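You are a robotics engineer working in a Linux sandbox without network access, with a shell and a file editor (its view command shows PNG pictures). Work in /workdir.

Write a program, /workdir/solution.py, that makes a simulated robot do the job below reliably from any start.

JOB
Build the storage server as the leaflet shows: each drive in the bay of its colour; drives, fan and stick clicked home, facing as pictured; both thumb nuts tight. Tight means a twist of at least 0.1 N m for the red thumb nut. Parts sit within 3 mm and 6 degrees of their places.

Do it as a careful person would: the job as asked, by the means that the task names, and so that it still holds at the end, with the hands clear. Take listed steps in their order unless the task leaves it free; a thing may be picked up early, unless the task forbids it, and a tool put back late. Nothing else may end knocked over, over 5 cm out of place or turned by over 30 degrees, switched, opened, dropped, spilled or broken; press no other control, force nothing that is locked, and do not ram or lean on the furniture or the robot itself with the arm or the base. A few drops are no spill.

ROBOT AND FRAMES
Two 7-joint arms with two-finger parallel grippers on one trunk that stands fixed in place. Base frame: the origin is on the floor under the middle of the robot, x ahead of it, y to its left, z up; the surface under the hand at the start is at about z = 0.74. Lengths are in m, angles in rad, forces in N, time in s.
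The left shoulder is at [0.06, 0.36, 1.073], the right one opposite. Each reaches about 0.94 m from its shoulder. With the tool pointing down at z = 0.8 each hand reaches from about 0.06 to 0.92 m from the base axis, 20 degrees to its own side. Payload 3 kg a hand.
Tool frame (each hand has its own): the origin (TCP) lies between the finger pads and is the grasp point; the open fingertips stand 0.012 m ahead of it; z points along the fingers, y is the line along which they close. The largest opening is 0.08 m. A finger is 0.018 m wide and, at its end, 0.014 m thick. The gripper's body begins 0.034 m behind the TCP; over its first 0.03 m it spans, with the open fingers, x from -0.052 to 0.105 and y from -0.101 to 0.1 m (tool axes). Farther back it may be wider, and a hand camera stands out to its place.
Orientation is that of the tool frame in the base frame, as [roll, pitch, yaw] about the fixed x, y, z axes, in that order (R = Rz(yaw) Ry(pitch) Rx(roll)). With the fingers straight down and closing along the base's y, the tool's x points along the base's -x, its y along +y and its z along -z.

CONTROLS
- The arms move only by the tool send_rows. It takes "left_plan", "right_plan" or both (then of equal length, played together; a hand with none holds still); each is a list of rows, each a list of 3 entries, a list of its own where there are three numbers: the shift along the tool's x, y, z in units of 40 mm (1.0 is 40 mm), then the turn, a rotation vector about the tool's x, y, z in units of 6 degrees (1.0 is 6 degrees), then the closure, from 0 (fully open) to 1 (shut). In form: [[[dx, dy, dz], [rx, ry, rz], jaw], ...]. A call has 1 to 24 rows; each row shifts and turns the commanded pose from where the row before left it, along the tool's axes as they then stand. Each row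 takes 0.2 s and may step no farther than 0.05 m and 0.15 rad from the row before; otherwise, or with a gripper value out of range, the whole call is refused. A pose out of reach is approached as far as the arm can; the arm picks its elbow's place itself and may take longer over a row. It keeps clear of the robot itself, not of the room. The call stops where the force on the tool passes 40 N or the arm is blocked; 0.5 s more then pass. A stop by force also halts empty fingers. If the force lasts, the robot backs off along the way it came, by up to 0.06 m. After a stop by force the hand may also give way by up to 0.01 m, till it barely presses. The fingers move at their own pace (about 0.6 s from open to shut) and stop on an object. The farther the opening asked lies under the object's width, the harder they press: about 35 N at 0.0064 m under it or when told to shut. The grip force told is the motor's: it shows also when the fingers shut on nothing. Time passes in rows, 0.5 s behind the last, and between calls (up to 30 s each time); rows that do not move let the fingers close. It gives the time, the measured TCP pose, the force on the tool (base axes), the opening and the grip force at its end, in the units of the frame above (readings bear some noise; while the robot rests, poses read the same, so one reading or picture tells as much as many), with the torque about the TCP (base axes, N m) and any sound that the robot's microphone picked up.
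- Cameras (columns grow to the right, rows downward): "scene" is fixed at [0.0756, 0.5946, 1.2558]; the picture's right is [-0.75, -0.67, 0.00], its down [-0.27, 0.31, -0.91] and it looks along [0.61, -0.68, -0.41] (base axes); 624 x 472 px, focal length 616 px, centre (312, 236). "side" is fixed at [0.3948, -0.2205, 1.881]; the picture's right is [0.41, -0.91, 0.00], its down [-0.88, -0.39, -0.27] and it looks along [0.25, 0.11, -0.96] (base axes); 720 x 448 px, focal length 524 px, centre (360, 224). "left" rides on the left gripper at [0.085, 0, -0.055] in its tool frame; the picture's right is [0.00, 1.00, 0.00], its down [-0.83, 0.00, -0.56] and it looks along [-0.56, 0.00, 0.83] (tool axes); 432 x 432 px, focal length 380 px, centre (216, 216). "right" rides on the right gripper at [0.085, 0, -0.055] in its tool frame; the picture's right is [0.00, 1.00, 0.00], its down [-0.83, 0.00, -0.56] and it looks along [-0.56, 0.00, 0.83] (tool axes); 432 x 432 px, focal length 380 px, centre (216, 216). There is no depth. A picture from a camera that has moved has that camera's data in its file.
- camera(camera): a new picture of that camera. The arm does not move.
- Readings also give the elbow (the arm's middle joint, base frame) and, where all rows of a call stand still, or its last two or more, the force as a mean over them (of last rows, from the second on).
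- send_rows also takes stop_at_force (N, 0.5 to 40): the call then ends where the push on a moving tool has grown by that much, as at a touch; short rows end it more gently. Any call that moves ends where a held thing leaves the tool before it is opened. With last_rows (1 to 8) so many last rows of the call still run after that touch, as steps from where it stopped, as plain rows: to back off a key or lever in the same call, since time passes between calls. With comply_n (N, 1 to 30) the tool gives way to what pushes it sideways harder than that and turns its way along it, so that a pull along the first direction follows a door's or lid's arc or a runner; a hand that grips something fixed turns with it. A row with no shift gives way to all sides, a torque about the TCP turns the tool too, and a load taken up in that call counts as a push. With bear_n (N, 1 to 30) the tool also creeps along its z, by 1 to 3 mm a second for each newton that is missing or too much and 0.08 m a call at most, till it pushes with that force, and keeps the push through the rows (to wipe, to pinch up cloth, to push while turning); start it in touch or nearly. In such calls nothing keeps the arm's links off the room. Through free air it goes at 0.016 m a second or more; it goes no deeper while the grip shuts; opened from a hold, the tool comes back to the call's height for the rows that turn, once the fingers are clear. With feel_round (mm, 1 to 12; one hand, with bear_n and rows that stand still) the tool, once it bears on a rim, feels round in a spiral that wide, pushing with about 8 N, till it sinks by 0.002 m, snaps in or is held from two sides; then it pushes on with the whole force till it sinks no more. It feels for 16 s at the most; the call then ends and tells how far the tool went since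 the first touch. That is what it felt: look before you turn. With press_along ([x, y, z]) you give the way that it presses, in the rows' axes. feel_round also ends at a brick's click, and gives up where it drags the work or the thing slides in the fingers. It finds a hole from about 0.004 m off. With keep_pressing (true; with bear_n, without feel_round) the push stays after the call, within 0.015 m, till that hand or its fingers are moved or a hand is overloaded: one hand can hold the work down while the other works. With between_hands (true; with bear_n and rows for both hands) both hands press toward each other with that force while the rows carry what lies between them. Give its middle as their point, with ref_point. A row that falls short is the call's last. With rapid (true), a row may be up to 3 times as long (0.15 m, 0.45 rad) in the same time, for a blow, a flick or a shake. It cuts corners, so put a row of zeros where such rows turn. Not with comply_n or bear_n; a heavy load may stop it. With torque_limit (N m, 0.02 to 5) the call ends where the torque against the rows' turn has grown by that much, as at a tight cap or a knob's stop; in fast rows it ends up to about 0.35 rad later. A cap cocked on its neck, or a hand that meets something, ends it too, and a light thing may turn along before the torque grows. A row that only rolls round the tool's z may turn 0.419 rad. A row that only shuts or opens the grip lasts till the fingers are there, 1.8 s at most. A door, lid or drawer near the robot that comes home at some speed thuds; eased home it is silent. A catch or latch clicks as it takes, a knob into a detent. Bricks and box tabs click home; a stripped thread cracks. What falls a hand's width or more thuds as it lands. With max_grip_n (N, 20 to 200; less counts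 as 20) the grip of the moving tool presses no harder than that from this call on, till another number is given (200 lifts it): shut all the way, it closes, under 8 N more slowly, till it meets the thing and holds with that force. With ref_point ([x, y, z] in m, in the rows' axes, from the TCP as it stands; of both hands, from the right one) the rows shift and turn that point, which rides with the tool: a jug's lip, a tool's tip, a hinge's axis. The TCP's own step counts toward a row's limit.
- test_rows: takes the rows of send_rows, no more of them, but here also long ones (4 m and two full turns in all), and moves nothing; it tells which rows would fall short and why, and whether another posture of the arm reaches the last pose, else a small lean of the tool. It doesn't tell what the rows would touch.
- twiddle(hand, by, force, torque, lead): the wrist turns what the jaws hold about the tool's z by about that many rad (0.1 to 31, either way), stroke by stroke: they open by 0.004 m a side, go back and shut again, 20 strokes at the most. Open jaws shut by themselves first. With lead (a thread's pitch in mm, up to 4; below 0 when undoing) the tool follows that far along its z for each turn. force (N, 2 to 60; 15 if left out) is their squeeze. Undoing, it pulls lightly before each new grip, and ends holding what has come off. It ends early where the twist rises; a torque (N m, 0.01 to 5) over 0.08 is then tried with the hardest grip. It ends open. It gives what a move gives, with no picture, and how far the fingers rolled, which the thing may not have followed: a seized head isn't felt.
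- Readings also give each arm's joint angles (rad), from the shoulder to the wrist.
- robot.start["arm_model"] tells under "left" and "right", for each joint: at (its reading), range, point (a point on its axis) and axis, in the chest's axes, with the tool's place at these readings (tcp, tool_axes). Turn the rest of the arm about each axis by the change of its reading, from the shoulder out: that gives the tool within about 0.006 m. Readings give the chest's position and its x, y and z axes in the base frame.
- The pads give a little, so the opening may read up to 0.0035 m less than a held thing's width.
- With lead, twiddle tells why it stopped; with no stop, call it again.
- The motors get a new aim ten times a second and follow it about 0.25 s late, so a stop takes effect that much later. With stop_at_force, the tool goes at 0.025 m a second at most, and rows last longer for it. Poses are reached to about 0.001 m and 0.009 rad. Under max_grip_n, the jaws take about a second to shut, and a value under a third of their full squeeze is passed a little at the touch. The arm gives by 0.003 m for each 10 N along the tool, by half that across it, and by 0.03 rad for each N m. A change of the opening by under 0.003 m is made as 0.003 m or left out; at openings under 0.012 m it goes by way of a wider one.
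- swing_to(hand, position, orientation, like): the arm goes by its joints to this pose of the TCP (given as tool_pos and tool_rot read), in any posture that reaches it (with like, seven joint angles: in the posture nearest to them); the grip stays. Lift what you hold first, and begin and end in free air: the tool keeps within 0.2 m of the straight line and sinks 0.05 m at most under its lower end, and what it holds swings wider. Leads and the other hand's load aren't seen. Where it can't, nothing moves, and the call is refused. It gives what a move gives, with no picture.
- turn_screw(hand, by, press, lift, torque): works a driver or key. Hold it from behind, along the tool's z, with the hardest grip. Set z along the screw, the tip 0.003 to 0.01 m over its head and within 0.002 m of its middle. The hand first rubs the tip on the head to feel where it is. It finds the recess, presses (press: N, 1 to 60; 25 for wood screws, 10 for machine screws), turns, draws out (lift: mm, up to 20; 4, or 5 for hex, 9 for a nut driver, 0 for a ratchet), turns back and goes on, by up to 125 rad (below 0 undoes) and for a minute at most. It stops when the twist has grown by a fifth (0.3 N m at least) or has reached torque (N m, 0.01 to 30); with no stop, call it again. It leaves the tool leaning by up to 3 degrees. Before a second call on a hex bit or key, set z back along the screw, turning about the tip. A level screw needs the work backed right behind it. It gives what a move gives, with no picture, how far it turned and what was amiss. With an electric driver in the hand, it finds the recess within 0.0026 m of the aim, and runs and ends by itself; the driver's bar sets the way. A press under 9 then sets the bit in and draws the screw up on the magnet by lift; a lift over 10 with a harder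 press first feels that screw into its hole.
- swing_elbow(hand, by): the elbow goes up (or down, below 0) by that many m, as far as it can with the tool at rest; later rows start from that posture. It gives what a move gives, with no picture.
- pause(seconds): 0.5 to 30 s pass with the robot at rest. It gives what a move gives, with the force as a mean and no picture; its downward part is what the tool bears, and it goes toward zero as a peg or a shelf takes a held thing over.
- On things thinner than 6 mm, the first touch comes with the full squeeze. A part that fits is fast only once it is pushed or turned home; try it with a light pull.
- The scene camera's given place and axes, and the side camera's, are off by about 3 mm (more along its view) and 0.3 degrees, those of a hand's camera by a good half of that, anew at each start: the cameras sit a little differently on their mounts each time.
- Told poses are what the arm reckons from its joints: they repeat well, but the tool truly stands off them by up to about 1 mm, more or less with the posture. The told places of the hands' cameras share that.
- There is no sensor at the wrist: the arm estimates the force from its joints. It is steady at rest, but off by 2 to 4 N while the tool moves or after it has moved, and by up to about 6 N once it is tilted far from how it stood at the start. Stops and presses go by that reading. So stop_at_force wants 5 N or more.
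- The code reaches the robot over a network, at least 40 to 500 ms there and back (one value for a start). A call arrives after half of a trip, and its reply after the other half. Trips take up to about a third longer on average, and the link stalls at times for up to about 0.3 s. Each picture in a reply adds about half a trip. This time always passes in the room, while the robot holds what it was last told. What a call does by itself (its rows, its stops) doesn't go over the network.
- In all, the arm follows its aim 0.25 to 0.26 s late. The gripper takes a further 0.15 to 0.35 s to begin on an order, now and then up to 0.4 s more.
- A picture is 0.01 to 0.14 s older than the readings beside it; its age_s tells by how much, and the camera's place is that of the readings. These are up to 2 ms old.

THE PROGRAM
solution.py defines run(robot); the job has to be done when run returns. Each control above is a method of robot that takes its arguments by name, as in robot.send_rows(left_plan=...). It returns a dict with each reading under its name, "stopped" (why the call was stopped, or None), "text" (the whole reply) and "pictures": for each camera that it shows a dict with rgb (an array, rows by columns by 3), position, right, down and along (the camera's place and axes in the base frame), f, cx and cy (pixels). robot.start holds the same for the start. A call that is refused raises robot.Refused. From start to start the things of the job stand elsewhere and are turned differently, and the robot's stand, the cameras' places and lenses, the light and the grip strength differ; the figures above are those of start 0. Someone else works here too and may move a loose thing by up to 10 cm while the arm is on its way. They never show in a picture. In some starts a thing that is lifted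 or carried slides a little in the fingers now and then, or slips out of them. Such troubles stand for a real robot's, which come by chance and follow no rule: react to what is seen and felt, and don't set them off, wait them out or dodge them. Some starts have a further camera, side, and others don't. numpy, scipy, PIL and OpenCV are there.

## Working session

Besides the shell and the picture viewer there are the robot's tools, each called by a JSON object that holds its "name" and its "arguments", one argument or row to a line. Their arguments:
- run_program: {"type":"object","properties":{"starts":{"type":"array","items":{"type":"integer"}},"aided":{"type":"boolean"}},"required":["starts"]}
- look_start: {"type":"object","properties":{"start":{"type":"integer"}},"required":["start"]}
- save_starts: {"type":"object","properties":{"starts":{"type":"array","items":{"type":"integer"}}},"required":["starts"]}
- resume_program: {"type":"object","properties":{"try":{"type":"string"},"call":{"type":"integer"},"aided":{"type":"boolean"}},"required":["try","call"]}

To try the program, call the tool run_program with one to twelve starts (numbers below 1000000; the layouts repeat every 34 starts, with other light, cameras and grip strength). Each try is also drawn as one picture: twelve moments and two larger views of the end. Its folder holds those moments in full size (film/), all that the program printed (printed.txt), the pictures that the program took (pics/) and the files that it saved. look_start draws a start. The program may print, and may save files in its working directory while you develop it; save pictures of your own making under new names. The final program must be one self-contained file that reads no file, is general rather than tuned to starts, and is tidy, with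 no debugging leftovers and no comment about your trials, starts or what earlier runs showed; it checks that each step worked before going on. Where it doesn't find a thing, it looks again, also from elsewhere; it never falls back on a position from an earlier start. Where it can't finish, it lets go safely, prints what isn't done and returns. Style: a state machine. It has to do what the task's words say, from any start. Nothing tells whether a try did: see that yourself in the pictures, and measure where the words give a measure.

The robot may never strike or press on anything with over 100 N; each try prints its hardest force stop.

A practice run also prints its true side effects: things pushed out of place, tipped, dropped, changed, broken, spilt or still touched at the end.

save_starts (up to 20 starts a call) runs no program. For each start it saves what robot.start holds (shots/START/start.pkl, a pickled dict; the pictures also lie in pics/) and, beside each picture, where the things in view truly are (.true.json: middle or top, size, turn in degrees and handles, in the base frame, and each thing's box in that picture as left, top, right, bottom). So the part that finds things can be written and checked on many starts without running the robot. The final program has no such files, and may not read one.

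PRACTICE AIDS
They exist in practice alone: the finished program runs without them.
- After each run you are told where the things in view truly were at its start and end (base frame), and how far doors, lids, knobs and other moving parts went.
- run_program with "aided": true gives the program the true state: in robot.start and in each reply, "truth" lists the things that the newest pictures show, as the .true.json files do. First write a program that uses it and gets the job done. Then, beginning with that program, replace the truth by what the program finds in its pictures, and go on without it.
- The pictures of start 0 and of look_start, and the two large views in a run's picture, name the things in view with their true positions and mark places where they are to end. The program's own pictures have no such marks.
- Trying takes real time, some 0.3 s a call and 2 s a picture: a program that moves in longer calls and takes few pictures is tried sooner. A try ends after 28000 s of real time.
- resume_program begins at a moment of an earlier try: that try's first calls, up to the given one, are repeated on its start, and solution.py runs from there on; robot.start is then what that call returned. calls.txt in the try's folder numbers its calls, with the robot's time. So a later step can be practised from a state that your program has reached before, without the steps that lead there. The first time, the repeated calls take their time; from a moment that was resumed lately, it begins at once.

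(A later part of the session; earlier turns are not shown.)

```bash
cd /workdir && cat src/c_see.py
```

```text
# ---------------------------------------------------------------- seeing

HUES = {"red": (0, 11), "orange": (24, 11), "yellow": (48, 13), "green": (138, 35), "blue": (214, 22), "purple": (264, 22)}
COLOURS = (*HUES, "dark", "grey", "light", "beige", "any")
RANDOM = np.random.default_rng(0)


def soft(value):
    return 0.5 + 0.5 * np.tanh(value)


def sample(image, pixels):
    """The image's values at these pixel places, of any leading shape."""
    flat = np.float32(pixels).reshape(-1, 2)
    grid = np.resize(flat, (len(flat) // 1024 + 1, 1024, 2))
    values = cv2.remap(image, grid, None, cv2.INTER_LINEAR, borderMode=cv2.BORDER_REPLICATE)
    return values.reshape(-1, *image.shape[2:])[:len(flat)].reshape(*pixels.shape[:-1], *image.shape[2:])


def camera_pose(picture):
    axes = np.transpose([picture["right"], picture["down"], picture["along"]])
    return frame(picture["position"], Rotation.from_matrix(axes).as_matrix())


class View:
    """A picture with its camera, its colour maps, its gradients and what blocks its sight."""

    def __init__(self, picture, camera, blockers):
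        self.camera, self.focal = camera, picture["f"]
        self.centre = np.array([picture["cx"], picture["cy"]]) - 0.5
        self.blockers = blockers
        rgb = cv2.GaussianBlur(np.float32(picture["rgb"]), (0, 0), 0.7) + 4
        self.size = np.array(rgb.shape[1::-1])
        plain = rgb[(np.ptp(rgb, axis=2) < 0.3 * rgb.max(2)) & (rgb.max(2) >= np.percentile(rgb.max(2), 35))]
        if len(plain):
            rgb /= np.median(plain / plain.mean(1, keepdims=True), axis=0) * np.median(plain)
        self.colours = self.colour_maps(rgb)
        self.root = np.sqrt(rgb)
        self.slopes = [cv2.Scharr(self.root, -1, *order, scale=1 / 32) for order in ((1, 0), (0, 1))]

    @property
    def eye(self):
        return self.camera[:3, 3]

    @staticmethod
    def colour_maps(rgb):
        hue, saturation, value = cv2.split(cv2.cvtColor(rgb, cv2.COLOR_RGB2HSV))
        vivid = soft((saturation - 0.33) / 0.07) * soft((value - 0.22) / 0.06)
        maps = [vivid * soft((width - np.abs((hue - middle + 180) % 360 - 180)) / 4) for middle, width in HUES.values()]
        dark, grey = soft((0.6 - value) / 0.12), soft((0.76 - value) / 0.06)
        red, green, blue = cv2.split(cv2.GaussianBlur(rgb, (0, 0), 1.0))
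        warm, light = soft(((red + green) / (2 * blue) - 1.045) / 0.035), (1 - vivid) * (1 - dark)
        return np.dstack([*maps, (1 - vivid) * dark, (1 - vivid) * grey, light, light * warm, np.ones_like(dark)])

    def project(self, points):
        local = (points - self.eye) @ self.camera[:3, :3]
        depth = np.maximum(local[..., 2], 1e-3)
        return self.centre + self.focal * local[..., :2] / depth[..., None], depth

    def rays(self, pixels):
        return np.c_[(pixels - self.centre) / self.focal, np.ones(len(pixels))] @ self.camera[:3, :3].T

    def frames(self, pixels, margin=3):
        return ((pixels > margin) & (pixels < self.size - 1 - margin)).all(-1)

    def colour_at(self, pixels, colours):
        column, row = np.moveaxis(np.clip(np.rint(pixels), 0, self.size - 1).astype(int), -1, 0)
        return self.colours[row, column, colours]

    def open_depth(self, others):
        """How far the sight is free, for every fourth pixel."""
        columns, rows = np.meshgrid(*(np.arange(0, size + 4, 4) for size in self.size))
        rays = self.rays(np.c_[columns.ravel(), rows.ravel()])
        return Boxes.joined([self.blockers, others.grown(3 * MM)]).hit(self.eye, rays).reshape(rows.shape)

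    def reaches(self, pixels, depth, free):
        """Which places lie in the picture, within its free depth."""
        column, row = np.moveaxis(np.rint(np.clip(pixels, 0, self.size) / 4).astype(int), -1, 0)
        return self.frames(pixels) & (free[row, column] > depth - 2 * MM)

    def shows(self, points, normals, blockers):
        """Which surface points lie in the picture, face the camera and are not hidden."""
        shown = self.frames(self.project(points)[0]) & ((unit(self.eye - points) * normals).sum(1) > 0.06)
        shown[shown] = Boxes.joined([self.blockers, blockers]).hit(self.eye, points[shown] - self.eye) > 1
        return shown


class Shape:
    """A thing's model in its own frame, built from parts given in mm."""

    def __init__(self, colour="any", lean=0.15 * DEG):
        self.colour, self.lean = colour, lean
        self.solid, self.opaque = Boxes(), Boxes()
        self.edges, self.spots = np.zeros((0, 11)), np.zeros((0, 7))

    def middle(self, pose):
        """A level frame in the middle of the thing."""
        corners = self.solid.corners().reshape(-1, 3)
        return frame(place(pose, (corners.min(0) + corners.max(0)) / 2))

    def doubt(self, distance):
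        """The spread for a thing at rest whose place is known to about this distance."""
        size = np.linalg.norm(self.solid.corners()[..., :2], axis=2).max()
        return [distance, distance, min(0.02 * size, 1.2 * MM) + self.lean * size, self.lean, self.lean, min(distance / size, 0.2)]

    def upper_spots(self, pose):
        """A choice of the coloured spots that do not face down in this pose, in the base frame."""
        spots = np.c_[place(pose, self.spots[:, :3]), self.spots[:, 3:6] @ pose[:3, :3].T, self.spots[:, 6]]
        spots = spots[(spots[:, 5] > -0.1) & (self.opaque.distance(self.spots[:, :3]) > 0)]
        kinds = [spots[spots[:, 6] == kind] for kind in np.unique(spots[:, 6])]
        return np.concatenate([kind[np.argsort(np.arange(len(kind)) * 0.618 % 1 - 0.6 * kind[:, 5])[:30]]
                               for kind in kinds if len(kinds) == 1 or COLOURS[int(kind[0, 6])] != "any"])

    def add_edges(self, points, tangents, normal, colour, girth=0.0):
        """Edge points whose colour lies to the left of the tangent, seen from outside."""
        ways = [np.broadcast_to(way, points.shape) for way in (tangents, normal)]
        rest = np.tile([COLOURS.index(colour), girth * MM], (len(points), 1))
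        self.edges = np.r_[self.edges, np.hstack([points * MM, *ways, rest])]

    def add_spots(self, points, normal, colour):
        self.spots = np.r_[self.spots, np.c_[points * MM, np.tile([*normal, COLOURS.index(colour)], (len(points), 1))]]

    def line(self, start, end, normal, colour, girth=0.0, trim=0.5):
        way = np.subtract(end, start, dtype=float)
        length = np.linalg.norm(way)
        if length > 2 * trim + 2:
            count = int(1.3 * np.sqrt(length)) + 1
            along = trim + (np.arange(count) + 0.5) / count * (length - 2 * trim)
            self.add_edges(start + along[:, None] * way / length, way / length, normal, colour, girth)

    def quad(self, corners, normal, colour, trim=0.5):
        corners = np.array(corners, float)
        if np.cross(corners[1] - corners[0], corners[3] - corners[0]) @ normal < 0:
            corners = corners[::-1]
        for start, end in zip(corners, np.roll(corners, -1, 0)):
            self.line(start, end, normal, colour, trim=trim)
        a, b = corners[1] - corners[0], corners[3] - corners[0]
        counts = [int(np.sqrt(np.linalg.norm(side)) / 1.8) + 1 for side in (a, b)]
        self.add_spots(np.array([corners[0] + (i + 0.5) / counts[0] * a + (j + 0.5) / counts[1] * b
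                                 for i, j in np.ndindex(*counts)]), normal, colour)

    def face(self, spans, axis, sign, colour, trim=0.5):
        """The face of the box with these spans that looks along an axis."""
        u, v = (axis + 1) % 3, (axis + 2) % 3
        corners = np.full((4, 3), float(spans[axis][int(sign > 0)]))
        corners[:, u], corners[:, v] = np.take(spans[u], [0, 1, 1, 0]), np.take(spans[v], [0, 0, 1, 1])
        self.quad(corners, sign * np.eye(3)[axis], colour, trim)

    def block(self, spans, inset=0.0):
        """Room that the thing takes; less the inset, it also hides what lies behind."""
        self.solid = Boxes.joined([self.solid, Boxes.spanning(spans)])
        if inset is not None:
            self.opaque = Boxes.joined([self.opaque, Boxes.spanning(spans).grown(-(0.1 + np.array(inset)) * MM)])

    def box(self, x, y, z, colour, trim=0.5, bevel=0.0, clear=False):
        self.block((x, y, z), None if clear else bevel * 0.7)
        outer = np.array([x, y, z], float)
        inner = outer + [bevel, -bevel]
        for axis, sign in itertools.product(range(3), (-1, 1)):
            self.face(np.where(np.arange(3)[:, None] == axis, outer, inner), axis, sign, colour, trim)
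        for axis, signs in itertools.product(range(3) if bevel else (), itertools.product((-1, 1), repeat=2)):
            a, b = (sign * np.eye(3)[(axis + k) % 3] for k, sign in zip((1, 2), signs))
            middle, half = inner.mean(1), np.ptp(inner, axis=1) / 2
            ends = [middle + (a + b + sign * np.eye(3)[axis]) * half for sign in (-1, 1)]
            self.quad([ends[0] + bevel * a, ends[1] + bevel * a, ends[1] + bevel * b, ends[0] + bevel * b], unit(a + b), colour)

    def pocket(self, x, y, half, z, wall, colour, mouth):
        """A walled slot round the place x, y."""
        self.box((x - half[0], x + half[0]), (y - half[1], y + half[1]), z, colour)
        self.face([(x - half[0] + wall, x + half[0] - wall), (y - half[1] + wall, y + half[1] - wall), z], 2, 1, mouth)

    def disc(self, centre, radius, colour, axis=2, sign=1, rim=False):
        normal, u = sign * np.eye(3)[axis], np.eye(3)[(axis + 1) % 3]
        angles = np.linspace(0, 2 * np.pi, 4 * int(1.6 * np.sqrt(radius)) + 4, endpoint=False)[:, None]
        outward = np.cos(angles) * u + np.sin(angles) * np.cross(normal, u)
        self.add_edges(centre + radius * outward, np.cross(normal, outward), normal, colour)
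        self.add_spots(centre + 0.55 * radius * outward[::2], normal, colour)
        if rim:
            self.add_edges(centre + radius * outward, np.cross(outward, normal), outward, colour)

    def cylinder(self, x, y, z, radius, colour):
        self.block(((x - radius, x + radius), (y - radius, y + radius), z), (0.32 * radius, 0.32 * radius, 0))
        for sign in (-1, 1):
            self.disc((x, y, z[sign > 0]), radius, colour, sign=sign, rim=sign < 0)
            self.line((x, y, z[sign > 0]), (x, y, z[sign < 0]), (0, 0, 0), colour, girth=radius)


def edge_evidence(shape, pose, view, others, about, spread):
    """For each edge point in sight: how it moves across itself with the pose, and the picture's edges near it."""
    edges = shape.edges
    points, tangents, normals = place(pose, edges[:, :3]), edges[:, 3:6] @ pose[:3, :3].T, edges[:, 6:9] @ pose[:3, :3].T
    to_eye = unit(view.eye - points)
    normals = np.where(edges[:, 10:] > 0, to_eye, normals)
    points = points + edges[:, 10:] * unit(np.cross(tangents, to_eye))
    shown = view.shows(points, normals, Boxes.joined([others, shape.opaque.at(pose)]))
    shown &= np.linalg.norm(np.cross(tangents, to_eye), axis=1) > 0.15
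    points, tangents, colours = points[shown], tangents[shown], edges[shown, 9].astype(int)
    pixels, depth = view.project(points)
    along = unit(view.project(points + MM * tangents)[0] - pixels)
    outward = np.c_[-along[:, 1], along[:, 0]]
    gradient = np.c_[view.focal * outward, -(outward * (pixels - view.centre)).sum(1)] / depth[:, None]
    gradient = gradient @ view.camera[:3, :3].T @ about[:3, :3]
    moves = np.c_[gradient, np.cross(place(inverse(about), points), gradient)] * spread
    reach = int(np.clip(2.5 * np.linalg.norm(moves, axis=1).max(initial=0), 5, 60))
    offsets = np.arange(-reach, reach + 0.1, 0.5)
    line = pixels[:, None] + offsets[:, None] * outward[:, None]
    du, dv = (sum(sample(slope, line + side * along[:, None]) for side in (-1.5, 0, 1.5)) / 3 for slope in view.slopes)
    across = np.linalg.norm(du * outward[:, None, :1] + dv * outward[:, None, 1:], axis=2)
    aslant = np.linalg.norm(du * along[:, None, :1] + dv * along[:, None, 1:], axis=2)
    before, here, after = across[:, :-2], across[:, 1:-1], across[:, 2:]
    clear = np.maximum(here - 1.5 * aslant[:, 1:-1], 0) ** 2
    inside = view.colour_at(line[:, 1:-1] - 1.8 * outward[:, None], colours[:, None])
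    weights = clear / (clear + 0.02 ** 2) * (0.2 + 0.8 * inside) * (here > before) * (here >= after) * view.frames(line[:, 1:-1], 1)
    places = offsets[1:-1] + 0.25 * np.clip((after - before) / (2 * here - before - after + 1e-9), -1, 1)
    best = np.argsort(-weights * np.exp(-(offsets[1:-1] / reach) ** 2), axis=1)[:, :6]
    return moves, np.take_along_axis(places, best, 1), np.take_along_axis(weights, best, 1)


def anneal(score, width, rounds, count):
    """The best of ever narrower random trials of six unit-spread numbers."""
    elite = np.zeros((1, 6))
    for _ in range(rounds):
        trials = np.r_[elite, elite[RANDOM.integers(len(elite), size=count)] + width * RANDOM.normal(size=(count, 6))]
        elite = trials[np.argsort(-score(trials, width))[:count // 16]]
        width *= 0.62
    return elite[0]


def fit(shape, pose, views, others, about, spread):
    """Lays the model's edges on those in the pictures. The pose may err by spread in the frame about.

    Returns the pose and the share of the edges that were found."""
    spread, total = np.array(spread), np.zeros(6)
    result, share = pose, 0.0
    for width, rounds in ((1.0, 7), (0.25, 4), (0.05, 0)):
        evidence = [edge_evidence(shape, result, view, others, about, spread) for view in views]
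        moves, places, weights = (np.float32(np.concatenate(part)) for part in zip(*evidence))
        if len(moves) < 8:
            return pose, 0.0
        lever = np.linalg.norm(moves, axis=1)
        firmness = 0.004 * len(moves)

        def score(trials, width):
            misses = (np.float32(trials) @ moves.T)[:, None] - places.T
            blur = np.maximum(0.4 * width * lever, 0.9)
            return (weights.T / (1 + (misses / blur) ** 2)).max(1).sum(1) - firmness * ((total + trials) ** 2).sum(1)

        step = anneal(score, width, rounds, 400)
        for _ in range(8):
            misses = places - (moves @ step)[:, None]
            pull = weights * np.exp(-misses ** 2 / 1.6)
            pull *= pull / (pull.sum(1, keepdims=True) + 1e-9)
            step += np.linalg.solve((moves.T * pull.sum(1)) @ moves + firmness * np.eye(6),
                                    moves.T @ (pull * misses).sum(1) - firmness * (total + step))
        share = float((weights * np.exp(-misses ** 2 / 3)).max(1).mean())
        total += step
        result = about @ twist(total * spread) @ inverse(about) @ pose
    return result, share


def colour_match(spots, turns, places, views, depths, expected=False):
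    """How well the pictures bear out a thing's colours, for many poses given by their turns and places.

    Unless the thing is expected there, a colour that is out of sight counts against it."""
    points = spots[:, :3] @ turns.transpose(0, 2, 1) + places[:, None]
    normals = spots[:, 3:6] @ turns.transpose(0, 2, 1)
    colours = spots[:, 6].astype(int)
    agree, seen = np.zeros((2, *points.shape[:2]))
    for view, free in zip(views, depths):
        pixels, depth = view.project(points)
        weight = np.clip(3 * (unit(view.eye - points) * normals).sum(2), 0, 1) * view.reaches(pixels, depth, free)
        agree += weight * view.colour_at(pixels, colours)
        seen += weight
    kinds = colours[:, None] == np.unique(colours)
    in_sight = np.minimum(seen, 1) @ kinds / kinds.sum(0)
    borne, trust = (agree @ kinds) / (seen @ kinds + 1e-6), in_sight / (in_sight + 0.15) + 1e-6
    if expected:
        return np.exp(np.average(np.log(0.05 + borne), 1, trust)) * trust.max(1)
    return np.exp(np.log(0.05 + borne * trust).mean(1))


def colour_guesses(shape, rest, views, others, depths):
    """Poses, lying in the way rest, that put the thing's colours where the pictures show them."""
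    spots = shape.upper_spots(rest)
    colour = COLOURS.index(shape.colour)
    anchors = spots[spots[:, 6] == colour]
    anchors = anchors[anchors[:, 5] >= anchors[:, 5].max() - 0.5]

    def match(trials):
        turns = Rotation.from_rotvec(trials[:, 2:] * UP).as_matrix()
        taken = others.distance(np.c_[trials[:, :2], np.full(len(trials), BENCH_Z + 2 * MM)]) == 0
        return colour_match(spots, turns, np.c_[trials[:, :2], np.zeros(len(trials))], views, depths) * (1 - 0.2 * taken)

    seeds = [np.array([[0.7, 0, 0]])]
    for view, free in zip(views, depths):
        pixels = np.argwhere(view.colours[..., colour] > 0.7)[:, ::-1]
        if len(pixels):
            pixels = pixels[RANDOM.integers(len(pixels), size=4000)]
            rays, anchor = view.rays(pixels), anchors[RANDOM.integers(len(anchors), size=len(pixels))]
            depth = (anchor[:, 2] - view.eye[2]) / rays[:, 2]
            yaw = RANDOM.uniform(-np.pi, np.pi, len(pixels))
            offset = (anchor[:, 0] + 1j * anchor[:, 1]) * np.exp(1j * yaw)
            trials = np.c_[view.eye[:2] + depth[:, None] * rays[:, :2] - np.c_[offset.real, offset.imag], yaw]
            seeds.append(trials[(depth > 0) & view.reaches(pixels, depth, free)][:1200])
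    seeds = np.concatenate(seeds)
    seeds = seeds[np.argsort(-match(seeds))]
    size = np.linalg.norm(spots[:, :2], axis=1).max()
    scale = np.array([0.12 * size + 2 * MM] * 2 + [0.5])
    guesses = []
    while len(seeds) and len(guesses) < 4:
        seed = seeds[0]
        best = seed + scale * anneal(lambda trials, _: match(seed + scale * trials[:, :3]), 1.0, 7, 200)[:3]
        guesses.append(shift(*best[:2]) @ turn(z=best[2]) @ rest)
        seeds = seeds[np.linalg.norm(seeds[:, :2] - seed[:2], axis=1) > 0.6 * size + 5 * MM]
    return guesses


def outline_guesses(shape, yaws, views, depths):
    """Poses that put the thing's lowest edges on straight lines of the bench top as seen from above."""
    cell = 2.5 * MM
    grid = np.stack(np.meshgrid(np.arange(0.35, 1.2, cell), np.arange(-0.85, 0.7, cell), [BENCH_Z + 2 * MM], indexing="ij"), -1)[:, :, 0]
    lines, seen = 0j, 1e-3
    for view, free in zip(views, depths):
        pixels, depth = view.project(grid)
        above = sample(view.root, pixels)
        slope = cv2.Scharr(above, -1, 0, 1, scale=1 / 32) + 1j * cv2.Scharr(above, -1, 1, 0, scale=1 / 32)
        shown = cv2.erode(np.uint8(view.reaches(pixels, depth, free)), np.ones((5, 5)))
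        lines, seen = lines + shown * (slope ** 2).sum(2) / ((np.abs(slope) ** 2).sum(2) + 0.01 ** 2), seen + shown
    lines = lines / seen
    edges = shape.edges[(np.abs(shape.edges[:, 2]) < 5 * MM) & (np.abs(shape.edges[:, 5]) < 0.1)]
    points, tangents = edges[:, 0] + 1j * edges[:, 1], edges[:, 3] + 1j * edges[:, 4]
    reach = int(np.abs(points).max() / cell) + 1
    scores = []
    for yaw in yaws:
        cells = np.rint(points * np.exp(1j * yaw) / cell) + reach * (1 + 1j)
        pattern = np.zeros((2 * reach + 1,) * 2, complex)
        np.add.at(pattern, (cells.real.astype(int), cells.imag.astype(int)), -(tangents * np.exp(1j * yaw)) ** 2)
        scores.append(sum(cv2.filter2D(np.float32(part(lines)), -1, np.float32(part(pattern)), borderType=cv2.BORDER_CONSTANT)
                          for part in (np.real, np.imag)))
    best, which = np.max(scores, 0), np.argmax(scores, 0)
    peaks = np.argwhere(best == cv2.dilate(best, np.ones((15, 15))))
    peaks = sorted(map(tuple, peaks), key=lambda peak: -best[peak])[:5]
    return [shift(*grid[peak][:2], BENCH_Z) @ turn(z=yaws[which[peak]]) for peak in peaks]


def best_fit(shape, guesses, views, others, depths, expected):
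    """Fits the likeliest guesses. Returns the best pose and its mark from 0 to 1."""
    def likeness(pose):
        return colour_match(shape.upper_spots(pose), np.eye(3)[None], np.zeros((1, 3)), views, depths, expected)[0]

    ranked = sorted(((likeness(pose), pose) for pose in guesses), key=lambda guess: -guess[0])
    results = [(None, 0.0)]
    for value, pose in ranked[:5]:
        if value > 0.8 * ranked[0][0]:
            pose, share = fit(shape, pose, views, others, shape.middle(pose), shape.doubt(5 * MM))
            results.append((pose, float(np.sqrt(likeness(pose) * share))))
    return max(results, key=lambda result: result[1])
```

```bash
cd /workdir && cat src/d_shapes.py
```

```text
# ---------------------------------------------------------------- the things

def finger_shape(opening):
    """The edges of both fingers that the hand's own camera sees."""
    lines = [((9, 1.5, 9.2), (9, 14, 9.2)), ((9, 9.3, -6.1), (9, 9.3, 9.2)), ((9, 14.35, -6.1), (9, 14.35, 9.2)),
             ((9, 0, -6.1), (9, 9, -6.1)), ((9, 8.2, -6.1), (-8.4, 8.2, -6.1)), ((-8.4, 0, -6.1), (-8.4, 8, -6.1)),
             ((9, -0.1, -6.1), (9, -0.1, 0.5)), ((9, -0.1, -6.1), (2.5, -0.1, -6.1)),
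             ((-8.4, -0.1, -6.1), (-2.5, -0.1, -6.1)), ((9, 16.2, -7), (10, 22.6, -18))]
    shape = Shape()
    for ends, sign in itertools.product(lines, (-1, 1)):
        shape.line(*(np.add(ends, [0, opening / 2 / MM, 0]) * [1, sign, 1]), (0.7, 0, -0.7), "any")
    return shape


DECK = 28
BAYS = {"blue": 48, "green": 16, "yellow": -16, "red": -48}
GROOVE_Y, FAN_X, FILTER_X, POST_X, PORT = 53, 87, -85, 117, (85, -79)
POST_TOP, STUD_TOP, LID_THICKNESS = 132.5, 144, 3
CHASSIS_BASE = Boxes.spanning([(-129, 129), (-93, 65), (0, DECK)])
SERVER = Boxes.spanning([[(-129, 129), (-58, 58), (0, 150)], [(-45, 45), (-8, 8), (150, 161)]])


def chassis_shape():
    shape = Shape("green")
    shape.box((-130, 130), (-94.2, 65.9), (0, DECK), "light", trim=9)
    for colour, x in BAYS.items():
        shape.pocket(x, 0, (11.1, 38.6), (DECK, 62), 3.3, colour, colour)
    for sign in (-1, 1):
        shape.pocket(0, sign * GROOVE_Y, (103.4, 4.8), (DECK, 44), 2.2, "dark", "dark")
        shape.cylinder(sign * POST_X, 0, (DECK, POST_TOP), 5.4, "light")
        shape.cylinder(sign * POST_X, 0, (POST_TOP, STUD_TOP), 2.4, "light")
    shape.pocket(FAN_X, 0, (15.9, 43.5), (DECK, 44), 3, "dark", "any")
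    shape.pocket(FILTER_X, 0, (6.3, 43.5), (DECK, 46), 2.6, "dark", "dark")
    shape.pocket(*PORT, (9.4, 5.65), (DECK, 37), 3.1, "any", "any")
    return shape


def drive_shape(colour):
    """The body with its connector, its tape, its label and its board."""
    shape = Shape(colour, 0.7 * DEG)
    shape.box((-7.5, 7.5), (-35, 35), (10, 100), "light")
    shape.spots = shape.spots[(shape.spots[:, 3] > -0.5) | (shape.spots[:, 2] > 52 * MM)]
    shape.box((-5.8, 5.8), (-34.5, 34.5), (0, 10), "any")
    shape.box((-7.7, 7.7), (-35.2, -5.3), (86, 100.2), colour)
    shape.face([(0, 7.7), (-29, 29), (30, 82)], 0, 1, "any")
    shape.face([(-7.7, 0), (-30, 30), (11, 50)], 0, -1, "any")
    return shape


def fan_shape():
    shape = Shape("dark", 3 * DEG)
    shape.box((-12.5, 12.5), (-40, 40), (0, 80), "dark")
    shape.spots = shape.spots[shape.spots[:, 3] < 0.5]
    shape.add_spots(np.array([(12.5, y * a, 40 + z * b) for y, z in ((38, 29), (29, 38), (31, 31))
                              for a, b in itertools.product((-1, 1), repeat=2)]), (1, 0, 0), "dark")
    shape.disc((12.8, 0, 40), 13.9, "light", axis=0)
    shape.disc((-12.8, 0, 40), 13.9, "dark", axis=0, sign=-1)
    for x, y, z in itertools.product((-1, 1), repeat=3):
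        shape.disc((12.8 * x, 35.6 * y, 40 + 35.6 * z), 3, "any", axis=0, sign=x)
    return shape


def blade_match(pose, views, others):
    """How well the fan's seven blades stand as they should in this pose. They alone tell which edge is its top."""
    radius, angle = (grid.ravel() for grid in np.meshgrid(np.arange(18, 36) * MM, np.arange(84) * 2 * np.pi / 84))
    points = place(pose, np.c_[np.full(len(angle), 6 * MM), radius * np.cos(angle), 0.04 + radius * np.sin(angle)])
    facing = [view for view in views if unit(view.eye - points[0]) @ pose[:3, 0] > 0.7 and view.shows(points[::5], pose[:3, 0], others).all()]
    return sum(np.mean(np.log(sample(view.root, view.project(points)[0]).mean(1)) * np.cos(7 * angle - 40 * DEG)) for view in facing)


def filter_shape():
    shape = Shape("orange", 1 * DEG)
    shape.box((-3, 3), (-40, 40), (0, 96), "orange")
    shape.spots = shape.spots[np.abs(shape.spots[:, 3]) < 0.5]
    for sign in (-1, 1):
        shape.face([(-3, 3), (-33.7, 33.7), (7, 79)], 0, sign, "dark")
        shape.add_spots(np.array([(3 * sign, y, 88) for y in (-30, -10, 10, 30)]), (sign, 0, 0), "orange")
    return shape


def panel_shape():
    shape = Shape(lean=1.2 * DEG)
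    shape.box((-100, 100), (-1.5, 1.5), (0, 102), "any", clear=True)
    return shape


def lid_shape():
    shape = Shape("grey")
    shape.box((-129, 129), (-58, 58), (0, LID_THICKNESS), "grey")
    shape.box((-45, 45), (-8, 8), (16, 28), "light", bevel=1.7)
    for sign in (-1, 1):
        shape.box(sorted((33 * sign, 45 * sign)), (-8, 8), (LID_THICKNESS, 16), "light")
        shape.disc((POST_X * sign, 0, LID_THICKNESS), 2.8, "any")
        for y in (24, 32, 40, 48):
            shape.face([(-80, 80), (sign * y - 1.5, sign * y + 1.5), (0, LID_THICKNESS + 0.1)], 2, 1, "any")
    return shape


def nut_shape():
    shape = Shape("red")
    shape.cylinder(0, 0, (0, 13.2), 8.58, "red")
    shape.disc((0, 0, 15), 7.15, "red")
    return shape


def stick_shape():
    shape = Shape("purple", 1.5 * DEG)
    shape.box((-9, 9), (-4.5, 4.5), (12, 42), "purple", bevel=1.7)
    shape.box((-6, 6), (-2.25, 2.25), (0, 12), "any")
    return shape


PANEL_SLOTS = (-24.4, 24.4)


def rack_shape():
    shape = Shape()
    shape.box((-100, 95), (-50, 171), (0, 4), "light")
    for x in (-70.5, -23.5, 23.5, 70.5):
        shape.pocket(x, 0, (11.1, 38.6), (4, 24), 2.8, "any", "any")
    shape.pocket(-10.5, 115, (6.5, 43.5), (4, 22), 2.8, "any", "any")
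    shape.pocket(54.5, 115, (15.9, 43.5), (4, 16), 2.8, "any", "any")
    shape.pocket(-70.5, 100, (9.4, 5.65), (4, 12), 2.8, "any", "any")
    return shape


def panel_rack_shape():
    shape = Shape()
    shape.box((-120.3, 120.3), (-50, 50), (0, 3), "light")
    for y in PANEL_SLOTS:
        shape.pocket(0, y, (103.8, 4.9), (3, 20), 3.2, "any", "any")
    return shape


def leaflet_shape():
    """The leaning face, with its bottom edge along x, and the room behind it."""
    shape = Shape()
    depth, height = 170, 265
    normal = unit(np.array([0, -height, depth]))
    shape.quad([(-210, 0, 3), (210, 0, 3), (210, depth, height), (-210, depth, height)], normal, "beige")
    shape.add_spots(np.linspace((-200, 8, 17), (200, 8, 17), 20), UP, "beige")
    lean = turn(x=-np.arctan2(depth, height))
    shape.solid = shape.opaque = Boxes.spanning([(-210, 210), (0.5, 120), (-60, np.hypot(depth, height))]).at(lean)
    return shape


BENCH_HALF_WIDTH, BENCH_DEPTH = 520, 600


def bench_shape():
    """The top, with its near edge along x."""
    shape = Shape()
    shape.face([(-BENCH_HALF_WIDTH, BENCH_HALF_WIDTH), (0, BENCH_DEPTH), (0, 0)], 2, 1, "any")
    shape.edges, shape.spots = shape.edges[shape.edges[:, 1] < 0.4], shape.spots[shape.spots[:, 1] < 0.25]
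    shape.solid = Boxes.spanning([(-BENCH_HALF_WIDTH, BENCH_HALF_WIDTH), (0, BENCH_DEPTH), (-60, 0)])
    return shape


BEYOND_BENCH = Boxes.spanning([[(-1500, 1500), (-900, 3), (-1, 8)], [(BENCH_HALF_WIDTH, 1500), (-900, 900), (-1, 30)],
                               [(-1500, -BENCH_HALF_WIDTH), (-900, 900), (-1, 30)]])
```

```bash
cd /workdir && cat src/e_world.py
```

```text
# ---------------------------------------------------------------- how the things lie and are held

def loose(width):
    """The least opening that frees a thing of this width."""
    return min(max(width + 4 * MM, 13 * MM), FULL_OPENING)


class Grip:
    """The tool's pose in a thing's frame, with the width between the jaws.

    To reach farther the hand may come rolled; the thing then swings into line as it is lifted."""

    def __init__(self, pose, width, cost=0.0, roll=0.0):
        self.pose, self.width, self.cost, self.roll = pose, width, cost, roll
        self.approach = pose @ turn(x=roll)
        self.snug = width > FULL_OPENING - MM
        self.release = loose(width + 0.03 * abs(roll)) if width else 0.0


def pinches(points, closing, approach, width, tilts, cost=0.0, rolls=(0,)):
    """Grips at points in mm. They close along one direction and come along another, tilted about the first."""
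    grips = []
    for point, tilt, roll, sign in itertools.product(points, tilts, rolls, (1, -1)):
        y = sign * np.array(closing, float)
        z = place(turn(*np.multiply(closing, tilt * DEG)), approach)
        grips.append(Grip(frame(np.multiply(point, MM), np.transpose([np.cross(y, z), y, z])), width * MM, cost + abs(tilt) / 40, roll * DEG))
    return grips


def lying(shape, up):
    """The pose at the base's axis in which the thing rests on the bench with this direction of its own upward."""
    side = np.cross(up, UP)
    tipped = turn(*(side * np.pi / 2 if side.any() else [np.pi * (up[2] < 0), 0, 0]))
    corners = shape.solid.at(tipped).corners().reshape(-1, 3)
    middle = (corners.min(0) + corners.max(0)) / 2
    return shift(-middle[0], -middle[1], BENCH_Z - corners[:, 2].min()) @ tipped


X, Y = np.eye(3)[:2]
PLATE = 4 * MM
FACING = -90 * DEG
HALF_TURN = [np.eye(4), turn(z=np.pi)]
ANY_TURN = [turn(z=k * 15 * DEG) for k in range(24)]
FAN_TURNS = [shift(z=0.04) @ turn(x=k * np.pi / 2) @ shift(z=-0.04) for k in range(4)]
TILTS = (0, 15, -15, 30, -30, 45, -45)


class Thing:
    """A thing on the bench. Its pose is kept relative to its carrier: a hand, the chassis or nothing."""

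    def __init__(self, name, shape, rests=(), yaws=(), alike=(np.eye(4),), grips=(), turns=(np.eye(4),), presses=(), sure=0.6):
        self.name, self.shape, self.yaws, self.alike, self.sure = name, shape, yaws, alike, sure
        self.rests = [lying(shape, up) for up in rests]
        self.upright = lying(shape, UP)
        self.grips = [Grip(spin @ grip.pose, grip.width, grip.cost, grip.roll) for grip in grips if self.takes(grip) for spin in turns]
        self.presses = presses
        self.carrier, self.local, self.gripped, self.lost = None, turn(z=FACING), None, True

    def takes(self, grip):
        """Whether the hand is clear of the thing itself in this grip."""
        solid = self.shape.solid.at(inverse(grip.approach))
        return PALM.gap(solid) > 3 * MM and finger_boxes(max(grip.release, grip.width + 4 * MM)).gap(solid) > MM

    @property
    def pose(self):
        return self.local if self.carrier is None else self.carrier.pose @ self.local

    @property
    def solid(self):
        return self.shape.solid.at(self.pose)

    def put(self, pose, carrier=None):
        self.carrier, self.lost = carrier, False
        self.local = pose if carrier is None else inverse(carrier.pose) @ pose


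def make_fixtures():
    quarters = FACING + np.arange(4) * np.pi / 2
    return [Thing("bench", bench_shape(), yaws=FACING + np.arange(-6, 6.1, 0.5) * DEG),
            Thing("leaflet", leaflet_shape(), yaws=FACING + np.arange(-25, 26) * DEG, sure=0.4),
            Thing("rack", rack_shape(), yaws=quarters, sure=0.55),
            Thing("panel rack", panel_rack_shape(), yaws=quarters[:2], alike=HALF_TURN)]


def make_chassis():
    bays = [grip for x in BAYS.values() for z, tilts in ((58, [0]), (60, TILTS[1:3]), (61, TILTS[3:5]))
            for grip in pinches([(x, 0, z)], Y, -UP, 77.2, tilts, abs(x) / 60)]
    chassis = Thing("chassis", chassis_shape(), [UP], grips=bays, sure=0.55)
    chassis.grips += pinches([(FAN_X + 14.4, y, 45) for y in (-28, 28)], X, -UP, 3, TILTS[1:5])
    return chassis


def make_drive(colour):
    flat = [grip for side in (1, -1) for x, tilts in ((6.5, [0]), (8.5, TILTS[1:3]), (9.5, TILTS[3:5]))
            for grip in pinches([(side * x, 0, 32)], Y, -side * X, 70, tilts)]
    return Thing(f"{colour} drive", drive_shape(colour), [UP, X, -X, Y, -Y], sure=0.52,
                 grips=pinches([(0, 0, 86)], Y, -UP, 70, TILTS) + flat,
                 presses=pinches([(0, 0, 112)], Y, -UP, 0, TILTS[:5]))


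def make_fan():
    edges = [grip for side in (1, -1) for x, tilts in ((10.5, [0]), (12, TILTS[1:3]), (14, TILTS[3:5]))
             for z in (40, 31, 49)[:3 if any(tilts) else 1] for grip in pinches([(side * x, 0, z)], Y, -side * X, 80, tilts, abs(z - 40) / 20)]
    deep = pinches([(0, 0, 68)], X, -UP, 25, TILTS[:3]) + pinches([(0, 0, 74)], X, -UP, 25, [0], 0.5)
    shallow = [grip for y in (26, -26) for z, tilts in ((84, [0]), (86, TILTS[1:3])) for grip in pinches([(0, y, z)], X, -UP, 25, tilts, 0.3)]
    return Thing("fan", fan_shape(), [X, UP, -X], alike=FAN_TURNS, sure=0.65,
                 grips=edges + deep + shallow, turns=FAN_TURNS,
                 presses=pinches([(0, 0, 92)], Y, -UP, 0, [0]) + pinches([(0, 0, 95)], X, -UP, 0, TILTS[1:5]))


def make_filter():
    return Thing("dust filter", filter_shape(), [UP, X], alike=HALF_TURN, sure=0.45,
                 grips=pinches([(0, 24, 90), (0, -24, 90)], X, -UP, 6, TILTS),
                 presses=pinches([(0, 0, 108)], X, -UP, 0, [0]) + pinches([(0, 0, 108)], Y, -UP, 0, [0]))


def make_panel():
    return Thing("side panel", panel_shape(), [Y], alike=HALF_TURN, sure=0.3,
                 grips=pinches([(72, 0, 96), (-72, 0, 96)], Y, -UP, 3, TILTS[:5]),
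                 presses=pinches([(0, 0, 114)], Y, -UP, 0, [0]))


def make_lid():
    tilts = (*TILTS[:5], 38, -38)
    return Thing("lid", lid_shape(), [UP], alike=HALF_TURN, sure=0.55,
                 grips=pinches([(0, 0, 22)], Y, -UP, 16, tilts) + pinches([(22, 0, 22), (-22, 0, 22)], Y, -UP, 16, tilts, 1)
                 + pinches([(x, 0, 26) for x in (-22, 0, 22)], Y, -UP, 16, tilts, 3, rolls=(14, -14)))


def make_nut():
    grips = [grip for z, tilts in ((13.5, [0]), (15.7, TILTS[1:3]), (16.7, TILTS[3:5])) for grip in pinches([(0, 0, z)], Y, -UP, 17.6, tilts)]
    return Thing("thumb nut", nut_shape(), [UP, X], alike=ANY_TURN, grips=grips, turns=ANY_TURN[:12], sure=0.65)


def make_stick():
    return Thing("boot stick", stick_shape(), [UP, Y, X], alike=HALF_TURN, sure=0.25,
                 grips=pinches([(0, 0, 35)], X, -UP, 18, (0, 15, -15, 33, -33, 45, -45)),
                 presses=pinches([(0, 1, 57)], X, -UP, 0, [33]) + pinches([(0, -1, 57)], X, -UP, 0, [-33]))


# ---------------------------------------------------------------- what is known of the bench

class World:
    """Both arms and all things, kept up to date from the hands' cameras."""

    def __init__(self, link):
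        self.link = link
        self.arms = [Arm(link, side) for side in SIDES]
        self.bench, self.leaflet, self.rack, self.panel_rack = self.fixtures = make_fixtures()
        self.chassis, self.fan, self.filter, self.lid, self.stick = make_chassis(), make_fan(), make_filter(), make_lid(), make_stick()
        self.drives = [make_drive(colour) for colour in BAYS]
        self.panels, self.nuts = [make_panel(), make_panel()], [make_nut(), make_nut()]
        self.things = [self.bench, self.leaflet, self.chassis, self.lid, self.panel_rack, *self.drives, self.filter, self.stick,
                       self.rack, *self.panels, self.fan, *self.nuts]

    def other(self, arm):
        return self.arms[arm is self.arms[0]]

    def load(self, arm):
        return next((thing for thing in self.things if thing.carrier is arm), None)

    def known(self, without):
        return [thing for thing in self.things if not thing.lost and thing not in without]

    def solids(self, *without):
        return Boxes.joined(thing.solid for thing in self.known(without))

    def opaques(self, *without):
        beyond = [] if self.bench.lost or self.bench in without else [BEYOND_BENCH.at(self.bench.pose)]
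        return Boxes.joined(beyond + [thing.shape.opaque.at(thing.pose) for thing in self.known(without)])

    def picture(self, arm):
        picture = self.link.call("camera", camera=arm.side)["pictures"][arm.side]
        arm.exact = camera_pose(picture) @ inverse(CAMERA)
        if arm.camera_offset is None:
            fingers = View(picture, CAMERA, Boxes())
            found, _ = fit(finger_shape(arm.gap), np.eye(4), [fingers], Boxes(), CAMERA, [1.5 * MM, 1.5 * MM, 3 * MM] + [0.01 * DEG] * 3)
            arm.camera_offset = shift(*-found[:3, 3])
        blockers = Boxes.joined([finger_boxes(arm.gap).grown(MM).at(arm.pose), self.other(arm).body()])
        return View(picture, arm.pose @ arm.camera_offset @ CAMERA, blockers)

    def guesses(self, thing, views, others, depths):
        """Groups of poses at which to look for the thing, the likeliest first."""
        yield [] if thing.lost else [self.supported(thing, thing.pose)]
        if len(thing.yaws):
            yield outline_guesses(thing.shape, thing.yaws, views, depths)
        if thing in self.panels and not self.panel_rack.lost:
            yield self.panel_slots()
        for rest in thing.rests if thing.shape.colour != "any" else ():
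            yield [self.supported(thing, pose) for pose in colour_guesses(thing.shape, rest, views, others, depths)]

    def panel_slots(self):
        return [self.panel_rack.pose @ shift(0, y * MM, PLATE) for y in PANEL_SLOTS]

    def supported(self, thing, pose, views=()):
        """The pose, set on the bench or on a rack's plate if it is nearly there: along the line of sight, or else upright."""
        if thing is self.bench:
            return shift(z=BENCH_Z - pose[2, 3]) @ pose
        if thing is self.leaflet:
            return pose
        corners = thing.shape.solid.at(pose).corners().reshape(-1, 3)
        plates = Boxes.joined(rack.solid for rack in (self.rack, self.panel_rack) if not rack.lost and thing not in self.fixtures)
        over_plate = plates.distance(corners * [1, 1, 0] + [0, 0, BENCH_Z + PLATE / 2]) == 0
        over_plate |= self.rack.lost and thing in (*self.drives, self.filter, self.stick)
        rise = (BENCH_Z + PLATE * over_plate - corners[:, 2]).max()
        way = unit(views[0].eye - corners.mean(0)) if len(views) == 1 else UP
        return shift(*rise * way / max(way[2], 0.5)) @ pose if abs(rise) < 7 * MM else pose

    def locate(self, thing, views):
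        """Finds the thing in the pictures, where it was or anywhere else. Returns whether it did."""
        others = self.opaques(thing)
        depths = [view.open_depth(others) for view in views]
        taken = Boxes.joined(rival.solid for rival in self.known([thing, *self.fixtures])).grown(4 * MM)
        for rank, guesses in enumerate(self.guesses(thing, views, others, depths)):
            guesses = [pose for pose in guesses if taken.distance([thing.shape.middle(pose)[:3, 3]])[0] > 0]
            pose, mark = best_fit(thing.shape, guesses, views, others, depths, expected=rank == 0)
            if mark > thing.sure:
                if thing is not self.chassis:
                    pose = self.supported(thing, pose, views)
                if thing in self.panels and not self.panel_rack.lost:
                    self.refine(self.panel_rack, views)
                    pose = next((slot for slot in self.panel_slots() if apart(slot, pose)[0] < 0.025), pose)
                if thing in self.nuts and pose[2, 2] > 0.9:
                    pose = pose @ turn(z=heading(thing.pose) - heading(pose))
                likes = sorted((pose @ spin for spin in thing.alike), key=lambda like: apart(like, thing.pose)[1])
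                thing.put(max(likes, key=lambda like: blade_match(like, views, others)) if thing is self.fan else likes[0])
                return True
        thing.lost = True
        return False

    def refine(self, thing, views, distance=1.5 * MM):
        """Corrects a resting thing's pose by a little. Returns the share of its edges that were found."""
        shape = thing.shape
        pose, share = fit(shape, self.supported(thing, thing.pose), views, self.opaques(thing), shape.middle(thing.pose), shape.doubt(distance))
        thing.put(pose if thing is self.chassis else self.supported(thing, pose, views))
        return share

    def gauge(self, thing, views):
        """Measures how a thing sits in the hand, as it was gripped or slid. Returns the share of its edges that were found."""
        arm, others, gripped = thing.carrier, self.opaques(thing), thing.carrier.pose @ thing.gripped
        if all(others.hit(view.eye, thing.pose[None, :3, 3] - view.eye)[0] < 1 for view in views):
            return 0.0
        plays = ((1.2 * MM, 0.1 * MM, 0.4 * DEG + min(thing.shape.lean, DEG)), (6 * MM, 6 * MM, 8 * DEG))
        if thing in self.panels:
            plays = ((1e-5, 1e-5, 1e-5),) * 2
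        firm, slid = (fit(thing.shape, gripped, views, others, arm.pose, [x, 0.3 * MM, z, 0.3 * DEG, swivel, 0.4 * DEG]) for x, z, swivel in plays)
        pose, share = slid if slid[1] > firm[1] + 0.1 else firm
        thing.put(pose, arm)
        if share > firm[1]:
            thing.gripped = thing.local
        return share
```

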